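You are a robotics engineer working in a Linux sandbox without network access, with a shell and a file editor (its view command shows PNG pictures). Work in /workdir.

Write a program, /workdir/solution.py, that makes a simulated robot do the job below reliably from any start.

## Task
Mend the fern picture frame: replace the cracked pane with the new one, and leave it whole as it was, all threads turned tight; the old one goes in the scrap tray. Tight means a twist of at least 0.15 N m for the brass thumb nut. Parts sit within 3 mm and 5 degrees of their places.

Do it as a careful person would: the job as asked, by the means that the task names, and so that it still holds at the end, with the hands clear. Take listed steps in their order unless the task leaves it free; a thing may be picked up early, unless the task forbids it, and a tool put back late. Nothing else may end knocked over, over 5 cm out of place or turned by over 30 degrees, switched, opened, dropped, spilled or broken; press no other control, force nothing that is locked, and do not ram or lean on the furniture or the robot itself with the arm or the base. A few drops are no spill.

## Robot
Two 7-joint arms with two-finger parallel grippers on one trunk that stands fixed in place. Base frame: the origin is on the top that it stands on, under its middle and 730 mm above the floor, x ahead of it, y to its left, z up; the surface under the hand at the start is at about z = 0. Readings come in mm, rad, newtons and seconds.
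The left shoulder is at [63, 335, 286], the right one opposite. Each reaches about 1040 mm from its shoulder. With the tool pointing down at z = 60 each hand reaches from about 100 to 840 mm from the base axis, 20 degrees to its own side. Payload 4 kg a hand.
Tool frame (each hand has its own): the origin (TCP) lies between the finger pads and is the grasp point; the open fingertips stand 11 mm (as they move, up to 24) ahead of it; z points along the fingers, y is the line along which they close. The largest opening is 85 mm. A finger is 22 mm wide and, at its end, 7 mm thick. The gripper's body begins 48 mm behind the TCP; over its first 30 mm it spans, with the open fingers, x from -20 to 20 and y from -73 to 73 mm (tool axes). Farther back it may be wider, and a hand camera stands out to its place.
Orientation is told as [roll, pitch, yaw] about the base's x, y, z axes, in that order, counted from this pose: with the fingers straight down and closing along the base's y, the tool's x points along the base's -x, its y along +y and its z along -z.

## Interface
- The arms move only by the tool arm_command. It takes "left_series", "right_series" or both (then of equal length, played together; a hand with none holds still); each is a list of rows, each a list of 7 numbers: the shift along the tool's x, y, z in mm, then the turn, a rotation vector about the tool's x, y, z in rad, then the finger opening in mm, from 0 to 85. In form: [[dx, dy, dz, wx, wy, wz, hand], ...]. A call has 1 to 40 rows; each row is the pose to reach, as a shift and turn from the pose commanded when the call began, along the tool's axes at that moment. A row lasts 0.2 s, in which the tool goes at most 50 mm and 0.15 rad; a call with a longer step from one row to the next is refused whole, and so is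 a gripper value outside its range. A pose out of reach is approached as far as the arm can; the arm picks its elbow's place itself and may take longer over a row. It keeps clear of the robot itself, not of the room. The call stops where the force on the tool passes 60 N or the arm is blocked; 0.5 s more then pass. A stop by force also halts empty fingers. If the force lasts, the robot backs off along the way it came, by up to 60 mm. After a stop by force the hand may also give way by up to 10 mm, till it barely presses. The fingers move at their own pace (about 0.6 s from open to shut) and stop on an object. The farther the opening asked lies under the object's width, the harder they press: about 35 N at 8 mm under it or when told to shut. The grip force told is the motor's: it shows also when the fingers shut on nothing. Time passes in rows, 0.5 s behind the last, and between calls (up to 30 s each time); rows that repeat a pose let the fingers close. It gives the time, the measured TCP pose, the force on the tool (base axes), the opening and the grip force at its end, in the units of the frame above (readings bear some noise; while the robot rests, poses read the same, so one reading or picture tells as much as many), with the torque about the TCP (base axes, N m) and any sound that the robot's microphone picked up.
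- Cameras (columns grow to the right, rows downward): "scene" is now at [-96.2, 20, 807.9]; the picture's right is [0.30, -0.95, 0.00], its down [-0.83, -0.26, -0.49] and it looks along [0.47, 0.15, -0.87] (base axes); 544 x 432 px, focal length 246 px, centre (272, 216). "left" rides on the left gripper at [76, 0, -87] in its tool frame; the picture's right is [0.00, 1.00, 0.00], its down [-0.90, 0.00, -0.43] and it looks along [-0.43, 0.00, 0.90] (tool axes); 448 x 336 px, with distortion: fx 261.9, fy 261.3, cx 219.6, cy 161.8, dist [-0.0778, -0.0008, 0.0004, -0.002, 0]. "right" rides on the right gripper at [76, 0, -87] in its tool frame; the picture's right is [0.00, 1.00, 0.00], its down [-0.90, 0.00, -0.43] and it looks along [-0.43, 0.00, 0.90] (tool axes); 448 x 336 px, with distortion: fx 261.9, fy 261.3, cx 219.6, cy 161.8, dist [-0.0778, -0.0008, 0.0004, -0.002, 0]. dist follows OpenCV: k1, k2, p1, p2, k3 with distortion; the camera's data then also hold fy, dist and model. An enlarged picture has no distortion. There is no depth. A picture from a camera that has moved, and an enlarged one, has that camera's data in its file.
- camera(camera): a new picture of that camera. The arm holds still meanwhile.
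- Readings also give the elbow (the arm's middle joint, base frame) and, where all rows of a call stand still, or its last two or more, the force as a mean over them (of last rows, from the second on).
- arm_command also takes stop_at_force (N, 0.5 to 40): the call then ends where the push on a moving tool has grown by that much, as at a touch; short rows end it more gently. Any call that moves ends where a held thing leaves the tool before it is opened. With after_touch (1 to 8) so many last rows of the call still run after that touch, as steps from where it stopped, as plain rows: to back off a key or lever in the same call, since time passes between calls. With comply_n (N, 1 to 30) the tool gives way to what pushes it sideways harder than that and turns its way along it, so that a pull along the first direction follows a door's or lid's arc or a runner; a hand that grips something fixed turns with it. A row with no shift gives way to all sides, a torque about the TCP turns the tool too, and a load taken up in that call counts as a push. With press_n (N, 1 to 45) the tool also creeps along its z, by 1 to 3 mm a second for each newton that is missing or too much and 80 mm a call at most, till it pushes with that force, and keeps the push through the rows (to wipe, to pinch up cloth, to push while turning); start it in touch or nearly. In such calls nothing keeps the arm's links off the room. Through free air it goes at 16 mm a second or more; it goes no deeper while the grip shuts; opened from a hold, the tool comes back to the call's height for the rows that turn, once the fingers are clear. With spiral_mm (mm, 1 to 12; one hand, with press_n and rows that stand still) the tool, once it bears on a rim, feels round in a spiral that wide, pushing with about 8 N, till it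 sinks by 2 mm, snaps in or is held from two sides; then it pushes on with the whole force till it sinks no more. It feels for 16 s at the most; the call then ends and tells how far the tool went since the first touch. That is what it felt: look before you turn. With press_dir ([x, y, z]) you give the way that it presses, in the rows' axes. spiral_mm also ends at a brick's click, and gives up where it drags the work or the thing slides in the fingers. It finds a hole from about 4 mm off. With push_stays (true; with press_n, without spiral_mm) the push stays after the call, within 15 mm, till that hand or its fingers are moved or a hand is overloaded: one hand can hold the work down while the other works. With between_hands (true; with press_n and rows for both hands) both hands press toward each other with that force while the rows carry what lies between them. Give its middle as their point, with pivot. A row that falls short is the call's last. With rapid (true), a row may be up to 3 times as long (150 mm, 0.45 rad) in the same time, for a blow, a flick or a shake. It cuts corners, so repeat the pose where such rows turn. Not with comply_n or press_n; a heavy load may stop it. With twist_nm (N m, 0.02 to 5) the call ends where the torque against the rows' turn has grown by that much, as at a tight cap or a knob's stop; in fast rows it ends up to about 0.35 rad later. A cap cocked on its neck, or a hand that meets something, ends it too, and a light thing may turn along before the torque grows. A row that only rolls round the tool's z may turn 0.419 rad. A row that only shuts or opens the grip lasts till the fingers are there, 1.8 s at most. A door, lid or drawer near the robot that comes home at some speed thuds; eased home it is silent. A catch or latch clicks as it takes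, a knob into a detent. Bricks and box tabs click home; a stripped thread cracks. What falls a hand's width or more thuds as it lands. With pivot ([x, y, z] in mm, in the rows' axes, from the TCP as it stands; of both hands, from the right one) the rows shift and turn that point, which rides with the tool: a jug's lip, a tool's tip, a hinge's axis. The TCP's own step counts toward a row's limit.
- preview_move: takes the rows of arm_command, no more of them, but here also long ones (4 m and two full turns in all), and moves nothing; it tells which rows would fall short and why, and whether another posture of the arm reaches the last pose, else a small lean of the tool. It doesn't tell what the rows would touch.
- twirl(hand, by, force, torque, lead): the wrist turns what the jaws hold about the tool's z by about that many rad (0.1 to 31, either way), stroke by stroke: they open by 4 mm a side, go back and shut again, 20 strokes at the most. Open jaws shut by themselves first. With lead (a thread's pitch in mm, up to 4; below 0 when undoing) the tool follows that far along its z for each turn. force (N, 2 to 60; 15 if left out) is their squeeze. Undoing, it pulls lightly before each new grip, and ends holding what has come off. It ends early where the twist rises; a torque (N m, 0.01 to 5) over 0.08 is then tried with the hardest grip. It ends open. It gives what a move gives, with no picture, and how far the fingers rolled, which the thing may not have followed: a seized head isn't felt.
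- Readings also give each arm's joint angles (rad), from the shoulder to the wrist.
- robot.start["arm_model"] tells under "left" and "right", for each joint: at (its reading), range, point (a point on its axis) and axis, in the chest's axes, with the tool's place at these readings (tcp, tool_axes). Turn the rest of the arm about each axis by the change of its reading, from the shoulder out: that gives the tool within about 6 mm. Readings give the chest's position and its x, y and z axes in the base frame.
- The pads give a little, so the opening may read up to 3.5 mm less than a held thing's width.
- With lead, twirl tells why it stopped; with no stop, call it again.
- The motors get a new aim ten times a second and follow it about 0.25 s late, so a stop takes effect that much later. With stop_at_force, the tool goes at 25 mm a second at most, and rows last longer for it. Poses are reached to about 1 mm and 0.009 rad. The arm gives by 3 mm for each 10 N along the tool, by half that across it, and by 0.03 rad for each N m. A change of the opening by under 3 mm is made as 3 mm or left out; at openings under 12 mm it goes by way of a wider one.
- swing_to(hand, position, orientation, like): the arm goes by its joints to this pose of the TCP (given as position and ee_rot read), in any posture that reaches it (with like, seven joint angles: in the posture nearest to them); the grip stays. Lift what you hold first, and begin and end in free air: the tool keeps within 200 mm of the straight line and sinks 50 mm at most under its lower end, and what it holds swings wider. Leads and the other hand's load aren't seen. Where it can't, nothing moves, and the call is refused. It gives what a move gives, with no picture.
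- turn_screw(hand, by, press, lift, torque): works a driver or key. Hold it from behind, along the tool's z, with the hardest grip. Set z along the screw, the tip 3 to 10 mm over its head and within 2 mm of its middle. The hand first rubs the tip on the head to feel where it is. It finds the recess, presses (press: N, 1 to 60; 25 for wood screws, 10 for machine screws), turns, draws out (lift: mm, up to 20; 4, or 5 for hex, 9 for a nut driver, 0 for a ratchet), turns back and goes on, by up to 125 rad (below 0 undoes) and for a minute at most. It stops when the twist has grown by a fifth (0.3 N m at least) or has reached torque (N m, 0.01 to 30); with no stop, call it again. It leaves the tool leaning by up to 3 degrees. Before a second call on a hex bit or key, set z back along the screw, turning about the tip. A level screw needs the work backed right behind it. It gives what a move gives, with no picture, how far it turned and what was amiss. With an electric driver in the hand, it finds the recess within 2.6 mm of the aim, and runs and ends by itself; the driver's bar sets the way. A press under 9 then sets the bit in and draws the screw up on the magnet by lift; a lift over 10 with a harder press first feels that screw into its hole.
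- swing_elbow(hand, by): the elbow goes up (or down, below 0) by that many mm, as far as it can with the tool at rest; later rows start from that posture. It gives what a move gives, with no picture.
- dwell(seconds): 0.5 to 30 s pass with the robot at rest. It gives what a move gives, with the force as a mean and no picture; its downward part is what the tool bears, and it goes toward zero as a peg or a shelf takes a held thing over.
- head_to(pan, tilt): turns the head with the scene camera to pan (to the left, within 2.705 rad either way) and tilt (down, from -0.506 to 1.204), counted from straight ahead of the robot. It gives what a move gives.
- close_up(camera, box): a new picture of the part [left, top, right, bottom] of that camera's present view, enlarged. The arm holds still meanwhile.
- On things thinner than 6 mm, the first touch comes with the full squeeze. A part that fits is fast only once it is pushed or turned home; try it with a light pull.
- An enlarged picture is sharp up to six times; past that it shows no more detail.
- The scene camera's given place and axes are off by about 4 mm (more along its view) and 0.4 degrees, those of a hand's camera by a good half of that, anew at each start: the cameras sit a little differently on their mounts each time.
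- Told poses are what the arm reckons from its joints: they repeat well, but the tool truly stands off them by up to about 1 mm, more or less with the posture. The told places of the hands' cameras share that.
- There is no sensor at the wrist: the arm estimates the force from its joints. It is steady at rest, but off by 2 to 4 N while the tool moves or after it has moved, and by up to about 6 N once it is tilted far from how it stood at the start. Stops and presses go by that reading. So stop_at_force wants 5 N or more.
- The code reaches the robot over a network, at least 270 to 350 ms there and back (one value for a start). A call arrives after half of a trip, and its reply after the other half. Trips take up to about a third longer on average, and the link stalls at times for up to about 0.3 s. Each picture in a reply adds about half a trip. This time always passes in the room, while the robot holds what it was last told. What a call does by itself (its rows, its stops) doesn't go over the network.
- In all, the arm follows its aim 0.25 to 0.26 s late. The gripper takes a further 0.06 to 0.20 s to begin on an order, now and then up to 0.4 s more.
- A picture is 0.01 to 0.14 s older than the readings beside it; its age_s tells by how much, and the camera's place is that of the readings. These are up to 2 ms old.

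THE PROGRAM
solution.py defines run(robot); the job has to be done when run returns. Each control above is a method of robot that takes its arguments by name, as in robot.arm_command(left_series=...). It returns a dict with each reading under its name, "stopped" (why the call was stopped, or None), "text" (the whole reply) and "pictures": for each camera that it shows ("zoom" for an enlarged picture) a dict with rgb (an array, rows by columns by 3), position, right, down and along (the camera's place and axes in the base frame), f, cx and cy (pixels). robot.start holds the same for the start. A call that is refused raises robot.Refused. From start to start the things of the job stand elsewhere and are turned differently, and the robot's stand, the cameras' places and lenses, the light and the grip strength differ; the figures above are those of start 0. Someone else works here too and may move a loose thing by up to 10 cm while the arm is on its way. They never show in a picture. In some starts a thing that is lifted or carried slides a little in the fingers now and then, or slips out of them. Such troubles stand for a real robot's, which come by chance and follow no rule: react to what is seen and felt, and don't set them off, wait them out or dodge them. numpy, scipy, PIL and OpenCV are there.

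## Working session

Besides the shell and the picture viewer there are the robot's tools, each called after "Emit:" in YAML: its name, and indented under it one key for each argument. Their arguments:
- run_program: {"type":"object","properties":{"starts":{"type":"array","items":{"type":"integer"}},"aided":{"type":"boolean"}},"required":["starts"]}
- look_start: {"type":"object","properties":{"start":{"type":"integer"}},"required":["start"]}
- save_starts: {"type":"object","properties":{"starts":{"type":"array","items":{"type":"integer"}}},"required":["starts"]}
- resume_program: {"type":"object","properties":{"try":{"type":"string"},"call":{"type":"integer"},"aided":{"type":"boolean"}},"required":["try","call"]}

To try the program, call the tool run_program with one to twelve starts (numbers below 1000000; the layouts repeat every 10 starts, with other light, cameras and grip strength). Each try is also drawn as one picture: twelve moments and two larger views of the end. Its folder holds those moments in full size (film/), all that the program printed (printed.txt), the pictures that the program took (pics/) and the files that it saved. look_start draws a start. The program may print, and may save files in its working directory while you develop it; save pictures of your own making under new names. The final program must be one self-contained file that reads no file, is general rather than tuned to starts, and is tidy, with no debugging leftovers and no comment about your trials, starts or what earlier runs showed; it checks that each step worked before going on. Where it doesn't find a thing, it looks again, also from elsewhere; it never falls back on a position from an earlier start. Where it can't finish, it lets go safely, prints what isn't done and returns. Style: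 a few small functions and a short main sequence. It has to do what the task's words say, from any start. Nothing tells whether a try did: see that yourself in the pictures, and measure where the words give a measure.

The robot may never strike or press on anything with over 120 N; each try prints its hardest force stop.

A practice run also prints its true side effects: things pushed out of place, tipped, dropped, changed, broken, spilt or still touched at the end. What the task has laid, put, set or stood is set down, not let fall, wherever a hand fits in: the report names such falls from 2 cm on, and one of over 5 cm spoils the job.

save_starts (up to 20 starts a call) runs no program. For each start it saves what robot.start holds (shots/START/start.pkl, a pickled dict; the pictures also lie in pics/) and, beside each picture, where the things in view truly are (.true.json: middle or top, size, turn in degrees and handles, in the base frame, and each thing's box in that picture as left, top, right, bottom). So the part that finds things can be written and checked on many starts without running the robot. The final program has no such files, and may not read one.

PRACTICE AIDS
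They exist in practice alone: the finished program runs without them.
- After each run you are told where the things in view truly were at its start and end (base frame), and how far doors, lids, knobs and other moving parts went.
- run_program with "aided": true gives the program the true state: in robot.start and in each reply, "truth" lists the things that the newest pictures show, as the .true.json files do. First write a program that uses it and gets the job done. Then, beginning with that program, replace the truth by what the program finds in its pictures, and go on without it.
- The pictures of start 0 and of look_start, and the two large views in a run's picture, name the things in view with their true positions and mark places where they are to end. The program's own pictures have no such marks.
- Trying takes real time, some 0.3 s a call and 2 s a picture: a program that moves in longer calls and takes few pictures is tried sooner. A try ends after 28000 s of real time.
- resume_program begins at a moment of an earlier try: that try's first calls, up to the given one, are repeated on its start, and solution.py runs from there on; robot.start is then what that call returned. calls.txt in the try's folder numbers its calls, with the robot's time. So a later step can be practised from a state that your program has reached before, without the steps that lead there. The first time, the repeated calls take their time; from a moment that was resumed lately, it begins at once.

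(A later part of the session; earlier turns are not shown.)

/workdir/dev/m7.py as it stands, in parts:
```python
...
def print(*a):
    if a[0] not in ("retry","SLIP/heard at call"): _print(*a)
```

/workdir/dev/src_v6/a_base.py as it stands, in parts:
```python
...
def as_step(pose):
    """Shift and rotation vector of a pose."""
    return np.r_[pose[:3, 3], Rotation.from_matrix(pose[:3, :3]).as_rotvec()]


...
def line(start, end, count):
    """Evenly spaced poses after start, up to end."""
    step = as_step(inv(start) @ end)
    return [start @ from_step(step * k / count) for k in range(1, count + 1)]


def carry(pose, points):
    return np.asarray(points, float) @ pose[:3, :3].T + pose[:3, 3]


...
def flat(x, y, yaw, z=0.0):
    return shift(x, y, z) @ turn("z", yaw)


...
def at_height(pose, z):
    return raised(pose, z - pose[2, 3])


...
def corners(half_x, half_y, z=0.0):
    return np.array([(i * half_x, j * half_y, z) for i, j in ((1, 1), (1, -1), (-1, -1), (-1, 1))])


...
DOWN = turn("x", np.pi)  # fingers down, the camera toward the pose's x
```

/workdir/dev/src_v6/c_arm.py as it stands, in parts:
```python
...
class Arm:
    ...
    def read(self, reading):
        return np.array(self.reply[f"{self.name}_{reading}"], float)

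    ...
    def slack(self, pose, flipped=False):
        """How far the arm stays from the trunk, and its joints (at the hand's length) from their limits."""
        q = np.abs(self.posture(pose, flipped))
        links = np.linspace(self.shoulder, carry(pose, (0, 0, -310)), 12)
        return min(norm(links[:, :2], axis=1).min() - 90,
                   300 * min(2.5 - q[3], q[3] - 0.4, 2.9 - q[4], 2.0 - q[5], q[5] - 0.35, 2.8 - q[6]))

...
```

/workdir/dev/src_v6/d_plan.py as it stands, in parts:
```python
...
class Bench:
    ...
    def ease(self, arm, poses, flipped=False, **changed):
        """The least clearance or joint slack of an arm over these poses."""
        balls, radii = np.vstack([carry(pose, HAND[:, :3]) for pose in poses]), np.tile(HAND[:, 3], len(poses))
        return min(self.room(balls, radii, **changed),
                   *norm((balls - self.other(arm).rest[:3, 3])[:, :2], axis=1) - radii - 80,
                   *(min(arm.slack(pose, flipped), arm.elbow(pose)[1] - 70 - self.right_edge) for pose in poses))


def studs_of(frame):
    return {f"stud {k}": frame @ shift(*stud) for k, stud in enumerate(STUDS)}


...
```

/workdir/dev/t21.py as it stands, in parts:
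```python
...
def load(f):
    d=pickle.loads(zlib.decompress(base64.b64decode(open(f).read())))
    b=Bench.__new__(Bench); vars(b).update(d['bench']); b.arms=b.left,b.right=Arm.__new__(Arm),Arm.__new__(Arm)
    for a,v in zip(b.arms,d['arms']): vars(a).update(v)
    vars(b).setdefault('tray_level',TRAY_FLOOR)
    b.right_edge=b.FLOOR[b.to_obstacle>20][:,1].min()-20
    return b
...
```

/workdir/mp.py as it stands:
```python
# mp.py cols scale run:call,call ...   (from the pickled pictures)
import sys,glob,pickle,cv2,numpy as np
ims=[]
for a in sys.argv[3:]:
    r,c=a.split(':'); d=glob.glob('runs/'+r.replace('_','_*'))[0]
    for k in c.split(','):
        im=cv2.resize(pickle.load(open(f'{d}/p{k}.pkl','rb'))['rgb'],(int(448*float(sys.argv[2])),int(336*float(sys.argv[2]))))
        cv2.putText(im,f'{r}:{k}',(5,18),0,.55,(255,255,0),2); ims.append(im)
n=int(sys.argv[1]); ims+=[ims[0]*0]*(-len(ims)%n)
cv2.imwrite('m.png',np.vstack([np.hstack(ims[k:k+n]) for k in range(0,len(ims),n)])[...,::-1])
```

Emit:
run_program:
  starts: [90,91,92,93,94,95,96,97,98,99]
  aided: true

```text
start 90: the program ran to its end; ended at 317 s after 141 calls; force stops 0; side effects: none; picture: runs/022_start90/film.png
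truly, at the start (base frame, mm): fern picture middle [329.0, 172.0, 46.0], turned -111.0 degrees; new pane middle [239.0, 457.0, 66.0], turned -104.0 degrees; oak rim middle [329.0, 172.0, 77.0], turned -111.0 degrees; brass thumb nut middle [301.0, 276.0, 90.0], turned -111.0 degrees; brass thumb nut middle [239.0, 112.0, 90.0], turned -111.0 degrees; brass thumb nut middle [419.0, 232.0, 90.0], turned -111.0 degrees; brass thumb nut middle [357.0, 67.0, 90.0], turned -111.0 degrees; cracked pane middle [329.0, 172.0, 69.0], turned -111.0 degrees; scrap top [319.0, -119.0, 4.0], turned -82.0 degrees; easel leaflet middle [637.0, 431.0, 133.0], turned -90.0 degrees; felted block middle [239.0, 457.0, 32.0], turned -104.0 degrees; glazing leaflet middle [603.0, -83.0, 133.0], turned -93.0 degrees; scrap tray middle [319.0, -119.0, 15.0], turned -82.0 degrees; shipping label middle [183.0, 761.0, 75.0], turned -90.0 degrees; label feeder middle [209.0, 761.0, 38.0], turned -90.0 degrees
truly, at the end (base frame, mm): fern picture middle [330.0, 171.0, 46.0], turned -100.0 degrees; new pane middle [239.0, 457.0, 66.0], turned -104.0 degrees; oak rim middle [330.0, 171.0, 77.0], turned -100.0 degrees; brass thumb nut middle [118.0, 300.0, 11.0], turned 50.0 degrees; brass thumb nut middle [252.0, 96.0, 90.0], turned -100.0 degrees; brass thumb nut middle [408.0, 246.0, 90.0], turned -100.0 degrees; brass thumb nut middle [376.0, 73.0, 90.0], turned -100.0 degrees; cracked pane middle [330.0, 171.0, 69.0], turned -100.0 degrees; scrap top [319.0, -119.0, 4.0], turned -82.0 degrees; felted block middle [239.0, 457.0, 32.0], turned -104.0 degrees; easel leaflet middle [637.0, 431.0, 133.0], turned -90.0 degrees; shipping label middle [183.0, 761.0, 75.0], turned -90.0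 degrees; label feeder middle [209.0, 761.0, 38.0], turned -90.0 degrees
drop take_off_nut 94
raised take_off_nut Unfinished("can't find a nut")
Stopped: can't find a nut. Not done: take nut 1 off; take nut 2 off; take nut 3 off; take nut 4 off; take the rim off; lay the cracked pane in the scrap tray; put the new pane on; put the rim on; turn nut 1 on tight; turn nut 2 on tight; turn nut 3 on tight; turn nut 4 on tight; slide the frame back.

start 91: the program ran to its end; ended at 2070 s after 540 calls; force stops 0; side effects: none; picture: runs/022_start91/film.png
truly, at the start (base frame, mm): fern picture middle [291.0, 217.0, 46.0], turned -117.0 degrees; new pane middle [312.0, 544.0, 66.0], turned -93.0 degrees; oak rim middle [291.0, 217.0, 77.0], turned -117.0 degrees; brass thumb nut middle [275.0, 324.0, 90.0], turned -117.0 degrees; brass thumb nut middle [195.0, 168.0, 90.0], turned -117.0 degrees; brass thumb nut middle [387.0, 267.0, 90.0], turned -117.0 degrees; brass thumb nut middle [307.0, 110.0, 90.0], turned -117.0 degrees; cracked pane middle [291.0, 217.0, 69.0], turned -117.0 degrees; scrap top [334.0, -97.0, 4.0], turned -117.0 degrees; felted block middle [312.0, 544.0, 32.0], turned -93.0 degrees; easel leaflet middle [637.0, 431.0, 133.0], turned -90.0 degrees; scrap tray middle [334.0, -97.0, 15.0], turned -117.0 degrees; glazing leaflet middle [631.0, -40.0, 133.0], turned -89.0 degrees; shipping label middle [183.0, 761.0, 75.0], turned -90.0 degrees; label feeder middle [209.0, 761.0, 38.0], turned -90.0 degrees; red tape gun middle [247.0, 905.0, 29.0], turned 2.0 degrees
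truly, at the end (base frame, mm): 
drop take_off_nut 134
drop take_off_nut 182
drop put_on_nut 422

start 92: the program ran to its end; ended at 2388 s after 665 calls; force stops 0; side effects: none; picture: runs/022_start92/film.png
truly, at the start (base frame, mm): fern picture middle [253.0, 218.0, 46.0], turned -111.0 degrees; new pane middle [286.0, 538.0, 66.0], turned -95.0 degrees; oak rim middle [253.0, 218.0, 77.0], turned -111.0 degrees; brass thumb nut middle [227.0, 323.0, 90.0], turned -111.0 degrees; brass thumb nut middle [162.0, 159.0, 90.0], turned -111.0 degrees; brass thumb nut middle [344.0, 277.0, 90.0], turned -111.0 degrees; brass thumb nut middle [280.0, 113.0, 90.0], turned -111.0 degrees; cracked pane middle [253.0, 218.0, 69.0], turned -111.0 degrees; scrap top [331.0, -53.0, 4.0], turned -91.0 degrees; easel leaflet middle [637.0, 431.0, 133.0], turned -90.0 degrees; scrap tray middle [331.0, -53.0, 15.0], turned -91.0 degrees; glazing leaflet middle [554.0, -122.0, 133.0], turned -90.0 degrees; felted block middle [286.0, 538.0, 32.0], turned -95.0 degrees
truly, at the end (base frame, mm): fern picture middle [252.0, 218.0, 46.0], turned -111.0 degrees; new pane middle [252.0, 217.0, 69.0], turned -112.0 degrees; oak rim middle [252.0, 218.0, 77.0], turned -112.0 degrees; brass thumb nut middle [225.0, 323.0, 90.0], turned 56.0 degrees; brass thumb nut middle [161.0, 159.0, 90.0], turned -67.0 degrees; brass thumb nut middle [343.0, 277.0, 90.0], turned 66.0 degrees; brass thumb nut middle [278.0, 113.0, 90.0], turned 136.0 degrees; cracked pane middle [331.0, -77.0, 6.0], turned 90.0 degrees; scrap top [330.0, -56.0, 4.0], turned -90.0 degrees; shipping label middle [183.0, 761.0, 75.0], turned -90.0 degrees; red team shirt middle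 [316.0, -389.0, 35.0], its own corners (two of the hem, then the upper outer ends) [[236.0, -383.0, 2.0], [315.0, -363.0, 1.0], [334.0, -487.0, 1.0], [256.0, -316.0, 3.0]], the middle of its top edge [408.0, -441.0, 2.0], 18% lying open; glazing leaflet middle [554.0, -122.0, 133.0], turned -90.0 degrees
drop lay_rim_aside 237
drop put_on_rim 363
drop put_on_rim 393
drop put_on_nut 529
drop put_on_nut 564

start 93: the program ran to its end; ended at 1929 s after 519 calls; force stops 0; side effects: none; picture: runs/022_start93/film.png
truly, at the start (base frame, mm): fern picture middle [331.0, 185.0, 46.0], turned -66.0 degrees; new pane middle [221.0, 462.0, 66.0], turned -87.0 degrees; oak rim middle [331.0, 185.0, 77.0], turned -66.0 degrees; brass thumb nut middle [237.0, 239.0, 90.0], turned -66.0 degrees; brass thumb nut middle [310.0, 79.0, 90.0], turned -66.0 degrees; brass thumb nut middle [352.0, 291.0, 90.0], turned -66.0 degrees; brass thumb nut middle [424.0, 131.0, 90.0], turned -66.0 degrees; cracked pane middle [331.0, 185.0, 69.0], turned -66.0 degrees; scrap top [308.0, -119.0, 4.0], turned -78.0 degrees; glazing leaflet middle [599.0, -53.0, 133.0], turned -88.0 degrees; scrap tray middle [308.0, -119.0, 15.0], turned -78.0 degrees; felted block middle [221.0, 462.0, 32.0], turned -87.0 degrees; easel leaflet middle [637.0, 431.0, 133.0], turned -90.0 degrees
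truly, at the end (base frame, mm): fern picture middle [331.0, 183.0, 46.0], turned -65.0 degrees; new pane middle [331.0, 183.0, 69.0], turned -65.0 degrees; oak rim middle [332.0, 184.0, 77.0], turned -65.0 degrees; brass thumb nut middle [237.0, 236.0, 90.0], turned 112.0 degrees; brass thumb nut middle [311.0, 77.0, 90.0], turned 114.0 degrees; brass thumb nut middle [351.0, 289.0, 90.0], turned 34.0 degrees; brass thumb nut middle [425.0, 130.0, 90.0], turned 102.0 degrees; cracked pane middle [312.0, -143.0, 6.0], turned 102.0 degrees; scrap top [308.0, -121.0, 4.0], turned -78.0 degrees; shipping label middle [183.0, 761.0, 75.0], turned -90.0 degrees; red team shirt middle [316.0, -389.0, 35.0], its own corners (two of the hem, then the upper outer ends) [[236.0, -383.0, 2.0], [315.0, -363.0, 1.0], [334.0, -487.0, 1.0], [256.0, -316.0, 3.0]], the middle of its top edge [409.0, -441.0, 2.0], 18% lying open; label feeder middle [209.0, 761.0, 38.0], turned -90.0 degrees; scrap tray middle [308.0, -121.0, 15.0], turned -78.0 degrees; glazing leaflet middle [599.0, -53.0, 133.0], turned -88.0 degrees
drop put_on_rim 329
drop put_on_rim 342

start 94: the program ran to its end; ended at 1933 s after 619 calls; force stops 0; side effects: none; picture: runs/022_start94/film.png
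truly, at the start (base frame, mm): fern picture middle [200.0, 172.0, 46.0], turned -104.0 degrees; new pane middle [281.0, 525.0, 66.0], turned -61.0 degrees; oak rim middle [200.0, 172.0, 77.0], turned -104.0 degrees; brass thumb nut middle [159.0, 272.0, 90.0], turned -104.0 degrees; brass thumb nut middle [118.0, 101.0, 90.0], turned -104.0 degrees; brass thumb nut middle [282.0, 242.0, 90.0], turned -104.0 degrees; brass thumb nut middle [240.0, 71.0, 90.0], turned -104.0 degrees; cracked pane middle [200.0, 172.0, 69.0], turned -104.0 degrees; scrap top [321.0, -101.0, 4.0], turned -90.0 degrees; felted block middle [281.0, 525.0, 32.0], turned -61.0 degrees; scrap tray middle [321.0, -101.0, 15.0], turned -90.0 degrees; easel leaflet middle [637.0, 431.0, 133.0], turned -90.0 degrees; glazing leaflet middle [586.0, -143.0, 133.0], turned -77.0 degrees; shipping label middle [183.0, 761.0, 75.0], turned -90.0 degrees; label feeder middle [209.0, 761.0, 38.0], turned -90.0 degrees
truly, at the end (base frame, mm): fern picture middle [288.0, 175.0, 46.0], turned -85.0 degrees; new pane middle [288.0, 175.0, 69.0], turned -84.0 degrees; oak rim middle [287.0, 174.0, 77.0], turned -85.0 degrees; brass thumb nut middle [217.0, 256.0, 90.0], turned -114.0 degrees; brass thumb nut middle [181.0, -21.0, 8.0], turned -27.0 degrees; brass thumb nut middle [343.0, 268.0, 90.0], turned 2.0 degrees; brass thumb nut middle [321.0, 117.0, 82.0], turned 4.0 degrees; cracked pane middle [321.0, -125.0, 6.0], turned 89.0 degrees; scrap top [321.0, -103.0, 4.0], turned -91.0 degrees; scrap tray middle [321.0, -103.0, 15.0], turned -91.0 degrees; felted block middle [281.0, 525.0, 32.0], turned -61.0 degrees; easel leaflet middle [637.0, 431.0, 133.0], turned -90.0 degrees; glazing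 leaflet middle [586.0, -143.0, 133.0], turned -77.0 degrees; red team shirt middle [316.0, -389.0, 35.0], its own corners (two of the hem, then the upper outer ends) [[236.0, -383.0, 2.0], [315.0, -363.0, 1.0], [334.0, -487.0, 1.0], [256.0, -316.0, 3.0]], the middle of its top edge [408.0, -441.0, 2.0], 18% lying open
drop take_off_nut 84
drop take_off_nut 98
drop put_on_rim 360
drop put_on_nut 424
drop put_on_nut 504
Stopped: a step failed again and again. Not done: turn nut 3 on tight; turn nut 4 on tight; slide the frame back.

start 95: the program ran to its end; ended at 2025 s after 528 calls; force stops 0; side effects: none; picture: runs/022_start95/film.png
truly, at the start (base frame, mm): fern picture middle [192.0, 193.0, 46.0], turned -88.0 degrees; new pane middle [271.0, 465.0, 66.0], turned -75.0 degrees; oak rim middle [192.0, 193.0, 77.0], turned -88.0 degrees; brass thumb nut middle [127.0, 279.0, 90.0], turned -88.0 degrees; brass thumb nut middle [132.0, 103.0, 90.0], turned -88.0 degrees; brass thumb nut middle [253.0, 283.0, 90.0], turned -88.0 degrees; brass thumb nut middle [258.0, 107.0, 90.0], turned -88.0 degrees; cracked pane middle [192.0, 193.0, 69.0], turned -88.0 degrees; scrap top [287.0, -112.0, 4.0], turned -108.0 degrees; red team shirt middle [316.0, -389.0, 35.0], its own corners (two of the hem, then the upper outer ends) [[236.0, -383.0, 2.0], [315.0, -363.0, 1.0], [334.0, -487.0, 1.0], [256.0, -316.0, 3.0]], the middle of its top edge [409.0, -441.0, 2.0], 18% lying open; felted block middle [271.0, 465.0, 32.0], turned -75.0 degrees; glazing leaflet middle [621.0, -24.0, 133.0], turned -86.0 degrees; easel leaflet middle [637.0, 431.0, 133.0], turned -90.0 degrees; scrap tray middle [287.0, -112.0, 15.0], turned -108.0 degrees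; shipping label middle [183.0, 761.0, 75.0], turned -90.0 degrees; label feeder middle [209.0, 761.0, 38.0], turned -90.0 degrees
truly, at the end (base frame, mm): fern picture middle [192.0, 193.0, 46.0], turned -88.0 degrees; new pane middle [192.0, 193.0, 69.0], turned -88.0 degrees; oak rim middle [191.0, 193.0, 77.0], turned -88.0 degrees; brass thumb nut middle [126.0, 279.0, 90.0], turned -163.0 degrees; brass thumb nut middle [131.0, 103.0, 90.0], turned 58.0 degrees; brass thumb nut middle [252.0, 283.0, 90.0], turned 84.0 degrees; brass thumb nut middle [257.0, 107.0, 90.0], turned 74.0 degrees; cracked pane middle [280.0, -134.0, 6.0], turned 71.0 degrees; scrap top [287.0, -114.0, 4.0], turned -109.0 degrees; shipping label middle [183.0, 761.0, 75.0], turned -90.0 degrees; red team shirt middle [316.0, -389.0, 35.0], its own corners (two of the hem, then the upper outer ends) [[236.0, -383.0, 2.0], [315.0, -363.0, 1.0], [334.0, -487.0, 1.0], [256.0, -316.0, 3.0]], the middle of its top edge [409.0, -441.0, 2.0], 18% lying open; label feeder middle [209.0, 761.0, 38.0], turned -90.0 degrees; scrap tray middle [287.0, -114.0, 15.0], turned -109.0 degrees
drop take_off_nut 97
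drop put_on_rim 316
drop put_on_rim 352

start 96: the program ran to its end; ended at 2397 s after 707 calls; force stops 0; side effects: none; picture: runs/022_start96/film.png
truly, at the start (base frame, mm): fern picture middle [196.0, 20.0, 46.0], turned -99.0 degrees; new pane middle [235.0, 339.0, 66.0], turned -98.0 degrees; oak rim middle [196.0, 20.0, 77.0], turned -99.0 degrees; brass thumb nut middle [147.0, 117.0, 90.0], turned -99.0 degrees; brass thumb nut middle [120.0, -57.0, 90.0], turned -99.0 degrees; brass thumb nut middle [271.0, 98.0, 90.0], turned -99.0 degrees; brass thumb nut middle [245.0, -76.0, 90.0], turned -99.0 degrees; cracked pane middle [196.0, 20.0, 69.0], turned -99.0 degrees; scrap top [285.0, -275.0, 4.0], turned -88.0 degrees; easel leaflet middle [587.0, 281.0, 133.0], turned -90.0 degrees; glazing leaflet middle [557.0, -205.0, 133.0], turned -85.0 degrees; scrap tray middle [285.0, -275.0, 15.0], turned -88.0 degrees; red team shirt middle [266.0, -539.0, 35.0], its own corners (two of the hem, then the upper outer ends) [[186.0, -533.0, 2.0], [265.0, -513.0, 1.0], [284.0, -637.0, 1.0], [206.0, -466.0, 3.0]], the middle of its top edge [359.0, -591.0, 2.0], 18% lying open; felted block middle [235.0, 339.0, 32.0], turned -98.0 degrees
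truly, at the end (base frame, mm): 
drop take_off_nut 84
drop take_off_nut 96
drop lay_rim_aside 248
drop put_on_rim 343
drop put_on_nut 494
drop put_on_nut 529

start 97: the program ran to its end; ended at 2254 s after 600 calls; force stops 0; side effects: none; picture: runs/022_start97/film.png
truly, at the start (base frame, mm): fern picture middle [231.0, 278.0, 46.0], turned -68.0 degrees; new pane middle [281.0, 627.0, 66.0], turned -67.0 degrees; oak rim middle [231.0, 278.0, 77.0], turned -68.0 degrees; brass thumb nut middle [140.0, 336.0, 90.0], turned -68.0 degrees; brass thumb nut middle [205.0, 172.0, 90.0], turned -68.0 degrees; brass thumb nut middle [256.0, 383.0, 90.0], turned -68.0 degrees; brass thumb nut middle [322.0, 219.0, 90.0], turned -68.0 degrees; cracked pane middle [231.0, 278.0, 69.0], turned -68.0 degrees; scrap top [306.0, -23.0, 4.0], turned -70.0 degrees; red team shirt middle [316.0, -289.0, 35.0], its own corners (two of the hem, then the upper outer ends) [[236.0, -283.0, 2.0], [315.0, -263.0, 1.0], [334.0, -387.0, 1.0], [256.0, -216.0, 3.0]], the middle of its top edge [409.0, -341.0, 2.0], 18% lying open; easel leaflet middle [637.0, 531.0, 133.0], turned -90.0 degrees; felted block middle [281.0, 627.0, 32.0], turned -67.0 degrees; glazing leaflet middle [573.0, 55.0, 133.0], turned -90.0 degrees; scrap tray middle [306.0, -23.0, 15.0], turned -70.0 degrees
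truly, at the end (base frame, mm): 
drop take_off_nut 130
drop take_off_nut 165
drop put_on_rim 446
drop put_on_nut 463

start 98: the program ran to its end; ended at 941 s after 334 calls; force stops 0; side effects: none; picture: runs/022_start98/film.png
truly, at the start (base frame, mm): fern picture middle [279.0, 266.0, 46.0], turned -119.0 degrees; new pane middle [302.0, 625.0, 66.0], turned -60.0 degrees; oak rim middle [279.0, 266.0, 77.0], turned -119.0 degrees; brass thumb nut middle [267.0, 373.0, 90.0], turned -119.0 degrees; brass thumb nut middle [182.0, 220.0, 90.0], turned -119.0 degrees; brass thumb nut middle [377.0, 312.0, 90.0], turned -119.0 degrees; brass thumb nut middle [292.0, 158.0, 90.0], turned -119.0 degrees; cracked pane middle [279.0, 266.0, 69.0], turned -119.0 degrees; scrap top [312.0, -39.0, 4.0], turned -83.0 degrees; felted block middle [302.0, 625.0, 32.0], turned -60.0 degrees; easel leaflet middle [637.0, 531.0, 133.0], turned -90.0 degrees; glazing leaflet middle [603.0, 85.0, 133.0], turned -87.0 degrees; scrap tray middle [312.0, -39.0, 15.0], turned -83.0 degrees; shipping label middle [183.0, 861.0, 75.0], turned -90.0 degrees; label feeder middle [209.0, 861.0, 38.0], turned -90.0 degrees
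truly, at the end (base frame, mm): 
drop put_on_rim 305
raised lay_rim_aside Unfinished('the right arm did not get through')
raised put_on_rim Unfinished('the right arm did not get through')
Stopped: the right arm did not get through. Not done: put the rim on; turn nut 1 on tight; turn nut 2 on tight; turn nut 3 on tight; turn nut 4 on tight; slide the frame back.

start 99: the program ran to its end; ended at 2028 s after 533 calls; force stops 0; side effects: none; picture: runs/022_start99/film.png
truly, at the start (base frame, mm): fern picture middle [183.0, -13.0, 46.0], turned -104.0 degrees; new pane middle [280.0, 277.0, 66.0], turned -112.0 degrees; oak rim middle [183.0, -13.0, 77.0], turned -104.0 degrees; brass thumb nut middle [144.0, 88.0, 90.0], turned -104.0 degrees; brass thumb nut middle [100.0, -82.0, 90.0], turned -104.0 degrees; brass thumb nut middle [266.0, 57.0, 90.0], turned -104.0 degrees; brass thumb nut middle [222.0, -114.0, 90.0], turned -104.0 degrees; cracked pane middle [183.0, -13.0, 69.0], turned -104.0 degrees; scrap top [315.0, -300.0, 4.0], turned -71.0 degrees; glazing leaflet middle [608.0, -266.0, 133.0], turned -92.0 degrees; red team shirt middle [316.0, -589.0, 35.0], its own corners (two of the hem, then the upper outer ends) [[236.0, -583.0, 2.0], [315.0, -563.0, 1.0], [334.0, -687.0, 1.0], [256.0, -516.0, 3.0]], the middle of its top edge [408.0, -641.0, 2.0], 18% lying open; scrap tray middle [315.0, -300.0, 15.0], turned -71.0 degrees; easel leaflet middle [637.0, 231.0, 133.0], turned -90.0 degrees
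truly, at the end (base frame, mm): fern picture middle [183.0, -13.0, 46.0], turned -104.0 degrees; new pane middle [183.0, -14.0, 69.0], turned -104.0 degrees; oak rim middle [183.0, -13.0, 77.0], turned -104.0 degrees; brass thumb nut middle [143.0, 87.0, 90.0], turned 62.0 degrees; brass thumb nut middle [101.0, -83.0, 90.0], turned 71.0 degrees; brass thumb nut middle [265.0, 57.0, 90.0], turned 119.0 degrees; brass thumb nut middle [223.0, -114.0, 90.0], turned 121.0 degrees; cracked pane middle [323.0, -323.0, 6.0], turned 109.0 degrees; scrap top [316.0, -303.0, 4.0], turned -71.0 degrees; shipping label middle [183.0, 561.0, 75.0], turned -90.0 degrees; glazing leaflet middle [608.0, -266.0, 133.0], turned -92.0 degrees; scrap tray middle [316.0, -303.0, 15.0], turned -71.0 degrees; label feeder middle [209.0, 561.0, 38.0], turned -90.0 degrees; red tape gun middle [247.0, 705.0, 29.0], turned 2.0 degrees
drop take_off_nut 162
drop take_off_nut 173
drop put_on_rim 335
drop put_on_nut 486
```

```bash
cd /workdir && ./lq 022_90 94 141 150 | grep -v "^[0-9]* r\|swing" | uniq | head -40; echo; ./lq 022_94 504 535 140 | grep -v swing; echo; J=1 ./lq 022_98 305 331 150 | grep -v "swing\|> fit\|> spot"
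```

```text
=== DROP take_off_nut [ 257.1 274.5 160.4 -179.89 0. 165.22]
=== FAILED take_off_nut 0
=== step take_off_nut 0
 > loose_nuts []
100 camera scene
 > loose_nuts []
 > loose_nuts [array([120.03, 302.93, 0. ])]
 > loose_nuts [array([121.68, 300.75, 0. ])]
 > loose_nuts [array([334.4 , 558.25, 0. ]), array([284.94, 569.21, 0. ])]
 > loose_nuts []
 > loose_nuts [array([118.92, 300.68, 0. ])]
 > loose_nuts []
 > loose_nuts [array([125.87, 299.27, 0. ])]
 > loose_nuts []
 > loose_nuts [array([121.94, 299.26, 0. ])]
 > loose_nuts [array([514.81, 108.07, 0. ])]
 > loose_nuts [array([299.93, 395.72, 0. ])]
 > loose_nuts []
=== RAISED take_off_nut Unfinished("can't find a nut")
<run_path>.Unfinished: can't find a nut
138 l 1 t 310.9 [59.6,670.1,400.3] [0.1,0.2,-0.7] [0.03,-0.02,-0.04] 85.2 0.2 
139 l 9 sf=15 t 313.5 [59.9,670.0,444.9] [1.0,0.6,-1.5] [-0.08,0.11,-0.24] 85.2 0.2 

504 l 1 t 1694.2 [319.9,101.0,160.1] [-2.7,-1.8,0.3] [0.37,-0.26,-0.09] 12.1 0.2 
 T nut [181. -21. 8.] -27.0 0
=== DROP put_on_nut [319.9 101. 160.1 180. -0.17 68.73]
=== FAILED put_on_nut 2
=== step put_on_nut 2
505 l 16 t 1698.2 [320.4,100.8,174.2] [-0.5,-1.7,-1.1] [0.27,0.0,-0.16] 84.7 0.0 
 T nut [217. 256. 90.] -114.0 0
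506 l 1 t 1699.2 [319.5,101.2,187.5] [-0.8,-1.5,-1.2] [0.36,0.05,-0.2] 84.7 0.1 
 > loose_nuts [array([321.48, 119.23, 71. ])]
508 l 1 t 1700.7 [321.5,119.7,187.3] [-1.8,-0.7,0.5] [0.25,-0.3,-0.03] 84.7 0.0 
 > loose_nuts [array([321.46, 118.7 , 71. ])]
 > nut_attitude 1 -1.55
 > nut_approach nut 2 [ 321.46 118.7 71. 0. 0. -107.7 ] -0.5
510 l 1 t 1702.3 [320.2,129.8,189.3] [-0.8,-1.4,-0.9] [0.25,-0.09,-0.12] 84.7 0.1 
511 l 14 t 1705.9 [328.6,141.3,189.8] [-0.9,-0.3,-0.5] [0.02,-0.07,-0.14] 84.7 0.1 
512 l 1 t 1707.3 [328.6,141.4,189.6] [-0.9,-0.1,-0.4] [0.01,-0.06,-0.14] 36.1 0.2 
513 l 19 sf=12 t 1712.0 [326.0,131.8,107.9] [-2.3,1.1,2.4] [0.1,-0.1,-0.06] 36.1 0.0 stopped in row 19 (left hand): the force on the tool ch
514 l 1 t 1713.2 [325.9,131.8,107.6] [-1.9,0.0,0.4] [0.1,-0.1,-0.01] 49.9 0.1 
515 l 9 sf=15 t 1715.8 [331.9,152.2,147.3] [-1.3,-2.0,-1.0] [0.37,-0.15,-0.19] 49.9 0.0 
=== FAILED put_on_nut 2
=== step put_on_nut 2
516 l 1 t 1716.8 [332.3,152.5,160.1] [-0.4,-0.1,-0.2] [0.15,0.01,-0.17] 49.9 0.2 
517 l 14 t 1720.5 [320.1,135.7,167.7] [-1.0,-0.5,0.9] [0.13,0.04,-0.14] 84.7 0.1 
518 l 1 t 1721.5 [321.2,118.8,187.5] [-1.7,0.1,-1.6] [0.13,-0.15,-0.24] 84.7 0.0 
 > loose_nuts [array([321.8 , 119.02, 71. ])]
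 > nut_attitude 1 -1.56
 > nut_approach nut 2 [ 321.8 119.02 71. 0. 0. -107.62] -0.5
520 l 1 t 1723.1 [319.9,129.8,188.8] [-1.6,-2.9,-1.3] [0.54,-0.18,-0.22] 84.7 0.1 
521 l 14 t 1726.7 [328.9,141.2,189.8] [-1.2,-0.2,0.8] [0.16,-0.08,-0.06] 84.7 0.0 
522 l 1 t 1728.1 [329.0,141.6,189.6] [-1.5,-0.3,0.4] [0.13,-0.12,-0.01] 36.3 0.0 
523 l 19 sf=12 t 1732.8 [326.1,131.9,108.0] [-2.0,0.0,2.6] [0.24,-0.14,-0.19] 36.3 0.0 stopped in row 19 (left hand): the force on the tool 
524 l 1 t 1734.0 [326.1,131.9,107.9] [-1.4,-0.6,0.0] [0.2,-0.16,-0.09] 50.4 0.2 
525 l 9 sf=15 t 1736.6 [332.7,153.3,147.2] [-1.4,-1.0,-0.7] [0.05,-0.19,-0.17] 50.4 0.0 
=== FAILED put_on_nut 2
=== step put_on_nut 2
526 l 1 t 1737.6 [332.3,152.8,160.0] [-1.0,-1.2,-1.5] [0.12,-0.13,-0.24] 50.4 0.1 
527 l 14 t 1741.2 [320.0,136.1,167.3] [-1.0,-1.0,-0.3] [0.26,-0.01,-0.1] 85.1 0.0 
528 l 1 t 1742.2 [321.3,119.4,188.0] [-1.7,0.0,-1.7] [0.04,-0.09,-0.18] 85.1 0.0 
 > loose_nuts [array([321.64, 118.76, 71. ])]
 > nut_attitude 1 -1.55
 > nut_approach nut 2 [ 321.64 118.76 71. 0. 0. -107.67] -0.5
530 l 1 t 1743.8 [319.5,130.6,188.4] [-1.3,-1.0,-1.5] [0.23,-0.22,-0.14] 85.1 0.0 
531 l 14 t 1747.5 [328.8,141.8,189.2] [-2.4,-0.4,1.7] [0.28,-0.31,-0.01] 85.1 0.2 
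532 l 1 t 1748.8 [329.0,142.0,189.1] [-2.0,-0.9,1.6] [0.34,-0.27,-0.04] 35.6 0.2 
533 l 19 sf=12 t 1753.6 [326.2,132.1,108.2] [-2.5,0.1,1.1] [0.16,-0.16,-0.03] 36.1 0.0 stopped in row 19 (left hand): the force on the tool 
534 l 1 t 1754.8 [325.4,132.9,107.2] [-0.8,-1.0,0.1] [0.19,0.02,-0.15] 49.5 0.1 
535 l 9 sf=15 t 1757.4 [331.7,153.5,147.3] [-2.3,-1.4,-1.1] [0.16,-0.19,-0.17] 49.5 0.0 
=== FAILED put_on_nut 2
=== step put_on_nut 2

305 r 1 t 884.3 [267.5,196.8,159.4] [0.2,-1.4,0.2] [0.24,-0.01,-0.01] 18.4 0.1 [ 1.1 0.7 -0.1 1.3 0.1 1.1 -0.1] 
=== DROP put_on_rim [267.5 196.8 159.4 179.83 -0.11 67.07]
306 r 1 t 885.7 [267.5,196.8,159.4] [0.2,-1.5,0.2] [0.25,-0.02,0.0] 44.5 0.1 [ 1.1 0.7 -0.1 1.3 0.1 1.1 -0.1] 
307 r 5 t 887.5 [311.9,251.1,191.3] [0.0,-3.3,-0.1] [0.64,0.0,0.07] 85.1 0.0 [ 1.1 0.9 -0.2 0.9 0.2 1.4 0.6] 
 > seated False
=== FAILED put_on_rim
=== step put_on_rim
=== step lay_rim_aside
309 r 8 t 890.4 [320.0,180.0,191.0] [-0.2,-1.4,-0.4] [0.31,-0.11,0.0] 85.1 0.0 [ 1.1 0.7 -0.1 1.2 0. 1.2 -0. ] 
310 r 4 t 892.0 [242.8,207.3,190.7] [-0.3,-1.0,-0.3] [0.17,-0.09,0.05] 85.1 0.1 [ 1.2 0.7 -0.1 1.2 0.1 1.2 -0.1] 
 > fallen_rim 0.99 [169.02 223.12 44.39 -19.78 -10.09 74.43]
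 > recognise [169.02 223.12 44.39 -19.78 -10.09 74.43]
312 r 2 t 895.9 [209.8,230.1,257.5] [1.0,-0.6,-0.6] [0.13,0.14,0.02] 85.1 0.1 [ 1.3 0.7 -0.1 1. 0.1 1.4 -0.1] 
 > recognise [169.57 223.42 45.23 -19.78 -10.09 74.43]
314 r 1 t 898.3 [210.2,229.9,257.1] [1.0,-0.6,-0.1] [0.13,0.12,0.03] 44.5 0.1 [ 1.3 0.7 -0.1 1. 0.1 1.4 -0.1] 
=== FAILED lay_rim_aside
=== FAILED put_on_rim
=== step put_on_rim
=== step lay_rim_aside
315 r 5 t 900.3 [319.9,180.3,217.7] [-1.5,-1.3,-0.8] [0.19,-0.19,0.04] 85.1 0.1 [ 1.1 0.7 -0.1 1.1 0. 1.3 -0. ] 
316 r 28 t 907.5 [204.9,211.5,178.2] [0.8,-0.9,0.1] [0.21,0.1,0.15] 85.1 0.1 [ 1.6 0.7 0.6 1.3 -0.4 1.2 -2.8] 
 > recognise [169.37 222.39 45.17 -19.76 -10.12 74.34]
318 r 1 t 909.3 [204.9,211.5,178.2] [0.7,-1.0,0.1] [0.23,0.07,0.12] 44.0 0.1 [ 1.6 0.7 0.6 1.3 -0.4 1.2 -2.8] 
319 r 30 sf=12 t 914.7 [208.1,199.4,125.7] [0.3,-1.0,-0.5] [0.19,-0.17,0.17] 44.0 0.0 [ 1.9 0.8 0.8 1.6 -0.3 0.8 -3. ] ["right hand out of reach, appr
320 r 1 t 915.7 [208.1,199.4,125.7] [0.2,-1.0,-0.5] [0.21,-0.19,0.17] 44.0 0.1 [ 1.9 0.8 0.8 1.6 -0.3 0.8 -3. ] 
=== FAILED lay_rim_aside
=== FAILED put_on_rim
=== step put_on_rim
=== step lay_rim_aside
321 r 2 t 917.6 [206.3,199.5,160.0] [-0.2,-1.5,-0.3] [0.18,-0.21,0.08] 44.0 0.0 [ 2. 0.7 0.8 1.5 -0.3 0.9 -3.1] 
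323 r 3 t 920.6 [203.4,210.7,177.9] [0.8,-1.4,-0.7] [0.2,0.07,0.08] 85.1 0.1 [ 1.7 0.8 0.7 1.3 -0.5 1.3 -2.8] 
 > recognise [169.23 222.3 45.16 -19.77 -10.11 74.36]
325 r 1 t 922.5 [203.3,210.7,178.1] [0.8,-1.4,-0.6] [0.2,0.05,0.08] 44.5 0.1 [ 1.7 0.8 0.7 1.3 -0.5 1.3 -2.8] 
326 r 30 sf=12 t 927.7 [205.7,199.7,126.4] [-0.2,-0.1,0.0] [0.0,-0.09,0.01] 44.5 0.0 [ 1.9 0.8 0.8 1.6 -0.3 0.8 -3. ] ["right hand out of reach, appro
327 r 1 t 928.6 [205.7,199.8,126.6] [-0.3,-0.1,0.0] [-0.03,-0.1,0.01] 44.5 0.0 [ 1.9 0.8 0.8 1.6 -0.3 0.8 -3. ] 
=== FAILED lay_rim_aside
=== FAILED put_on_rim
=== step put_on_rim
=== step lay_rim_aside
328 r 2 t 929.9 [205.7,199.9,160.3] [-0.8,-0.2,-0.5] [0.04,-0.08,0.03] 44.5 0.0 [ 2. 0.7 0.8 1.5 -0.3 0.9 -3. ] 
330 r 27 t 934.1 [319.0,180.0,159.9] [-0.1,-0.8,-0.1] [0.11,-0.04,0.01] 84.8 0.1 [ 1.6 1.4 1.9 1.3 -1.5 2. -3.1] ['right hand out of reach, approached
=== RAISED lay_rim_aside Unfinished('the right arm did not get through')
<run_path>.Unfinished: the right arm did not get through
=== RAISED put_on_rim Unfinished('the right arm did not get through')
<run_path>.Unfinished: the right arm did not get through
331 l 1 t 935.1 [60.5,670.1,400.4] [-0.4,-1.2,-1.8] [0.14,-0.09,-0.01] 85.1 0.1 [-1.6 0.1 0. 1.5 -0. 1.6 0. ] 
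```

```bash
cd /workdir && python mp.py 3 1 022_94:507,509 022_98:311; cat > dev/t44.py <<'E'
exec(open('dev/t21.py').read().split("if __name__")[0])
b=load('runs/022_start98/state_314.txt'); start=b.things['rim']; end=b.rim_bed; frame=b.things['frame']; changed=dict(glass=frame,**studs_of(frame))
print(as_step(start),as_step(end))
for arm, (x, y), yaw in product(b.arms[::-1], ((0, 66), (0, -66), (91, 0), (-91, 0)), (0, np.pi)):
    grip = flat(x, y, yaw + (np.pi / 2 if x else 0), 26) @ DOWN
    way = [at_height(pose @ grip, arm.CLEAR) for pose in line(start, end, 4)]
    print(arm.name,x,y,round(yaw),np.array([b.ease(arm,[p],frame=None,rim=None) for p in [start @ grip, *way, end @ grip]]),np.array([b.ease(arm,[p@grip],frame=None,rim=None,**changed) for p in (start,end)]),round(5*carry(start@grip, corners(11, 29, 20))[:, 2].min()),round(arm.slack(start@grip)))
E
python dev/t44.py
```

```text
[169.6 223.4  45.2  -0.2  -0.4   1.3] [105.  175.    0.    0.    0.    0.5]
right 0 66 0 [-65.5 -57.5 -61.  -46.7 -32.  -32. ] [-65.5 -32. ] 86 -66
right 0 66 3 [-65.5 -54.9 -46.9 -33.7 -32.  -32. ] [-65.5 -32. ] 86 -66
right 0 -66 0 [-1.9  3.7 10.4 18.1 23.8 23.8] [-1.9 23.8] 306 -2
right 0 -66 3 [-1.9  3.7 10.4 18.1 10.6 10.6] [-1.9 10.6] 306 -2
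right 91 0 0 [-73.9 -57.  -31.2  -7.3  19.6  10. ] [-73.9  -8.1] 290 -25
right 91 0 3 [-73.9 -57.  -25.5  12.3  43.3  10. ] [-73.9  -8.1] 290 -25
right -91 0 0 [-57.5 -63.2 -63.5 -60.5 -55.8 -55.8] [-57.5 -55.8] 130 -58
right -91 0 3 [-57.5 -63.2 -63.5 -60.5 -55.8 -55.8] [-57.5 -55.8] 130 -58
left 0 66 0 [-117.6  -57.5  -61.   -49.5  -43.8 -174.8] [-117.6 -174.8] 86 -118
left 0 66 3 [-117.6  -48.3  -50.6  -49.5  -43.8 -174.8] [-117.6 -174.8] 86 -118
left 0 -66 0 [-70.7 -13.7   1.9  19.   37.3 -91. ] [-70.7 -91. ] 306 -71
left 0 -66 3 [-70.7 -13.7   1.9  19.   10.6 -91. ] [-70.7 -91. ] 306 -71
left 91 0 0 [-192.5  -70.8  -55.5  -55.3   -1.5  -73.8] [-192.5  -73.8] 290 -192
left 91 0 3 [-192.5  -70.8  -51.2  -27.8   -1.5  -73.8] [-192.5  -73.8] 290 -192
left -91 0 0 [-26.2  11.3  16.6  16.2  16.7 -91.8] [-26.2 -91.8] 130 -26
left -91 0 3 [-26.2  11.3  11.8  -0.2  -7.5 -91.8] [-26.2 -91.8] 130 -26
```

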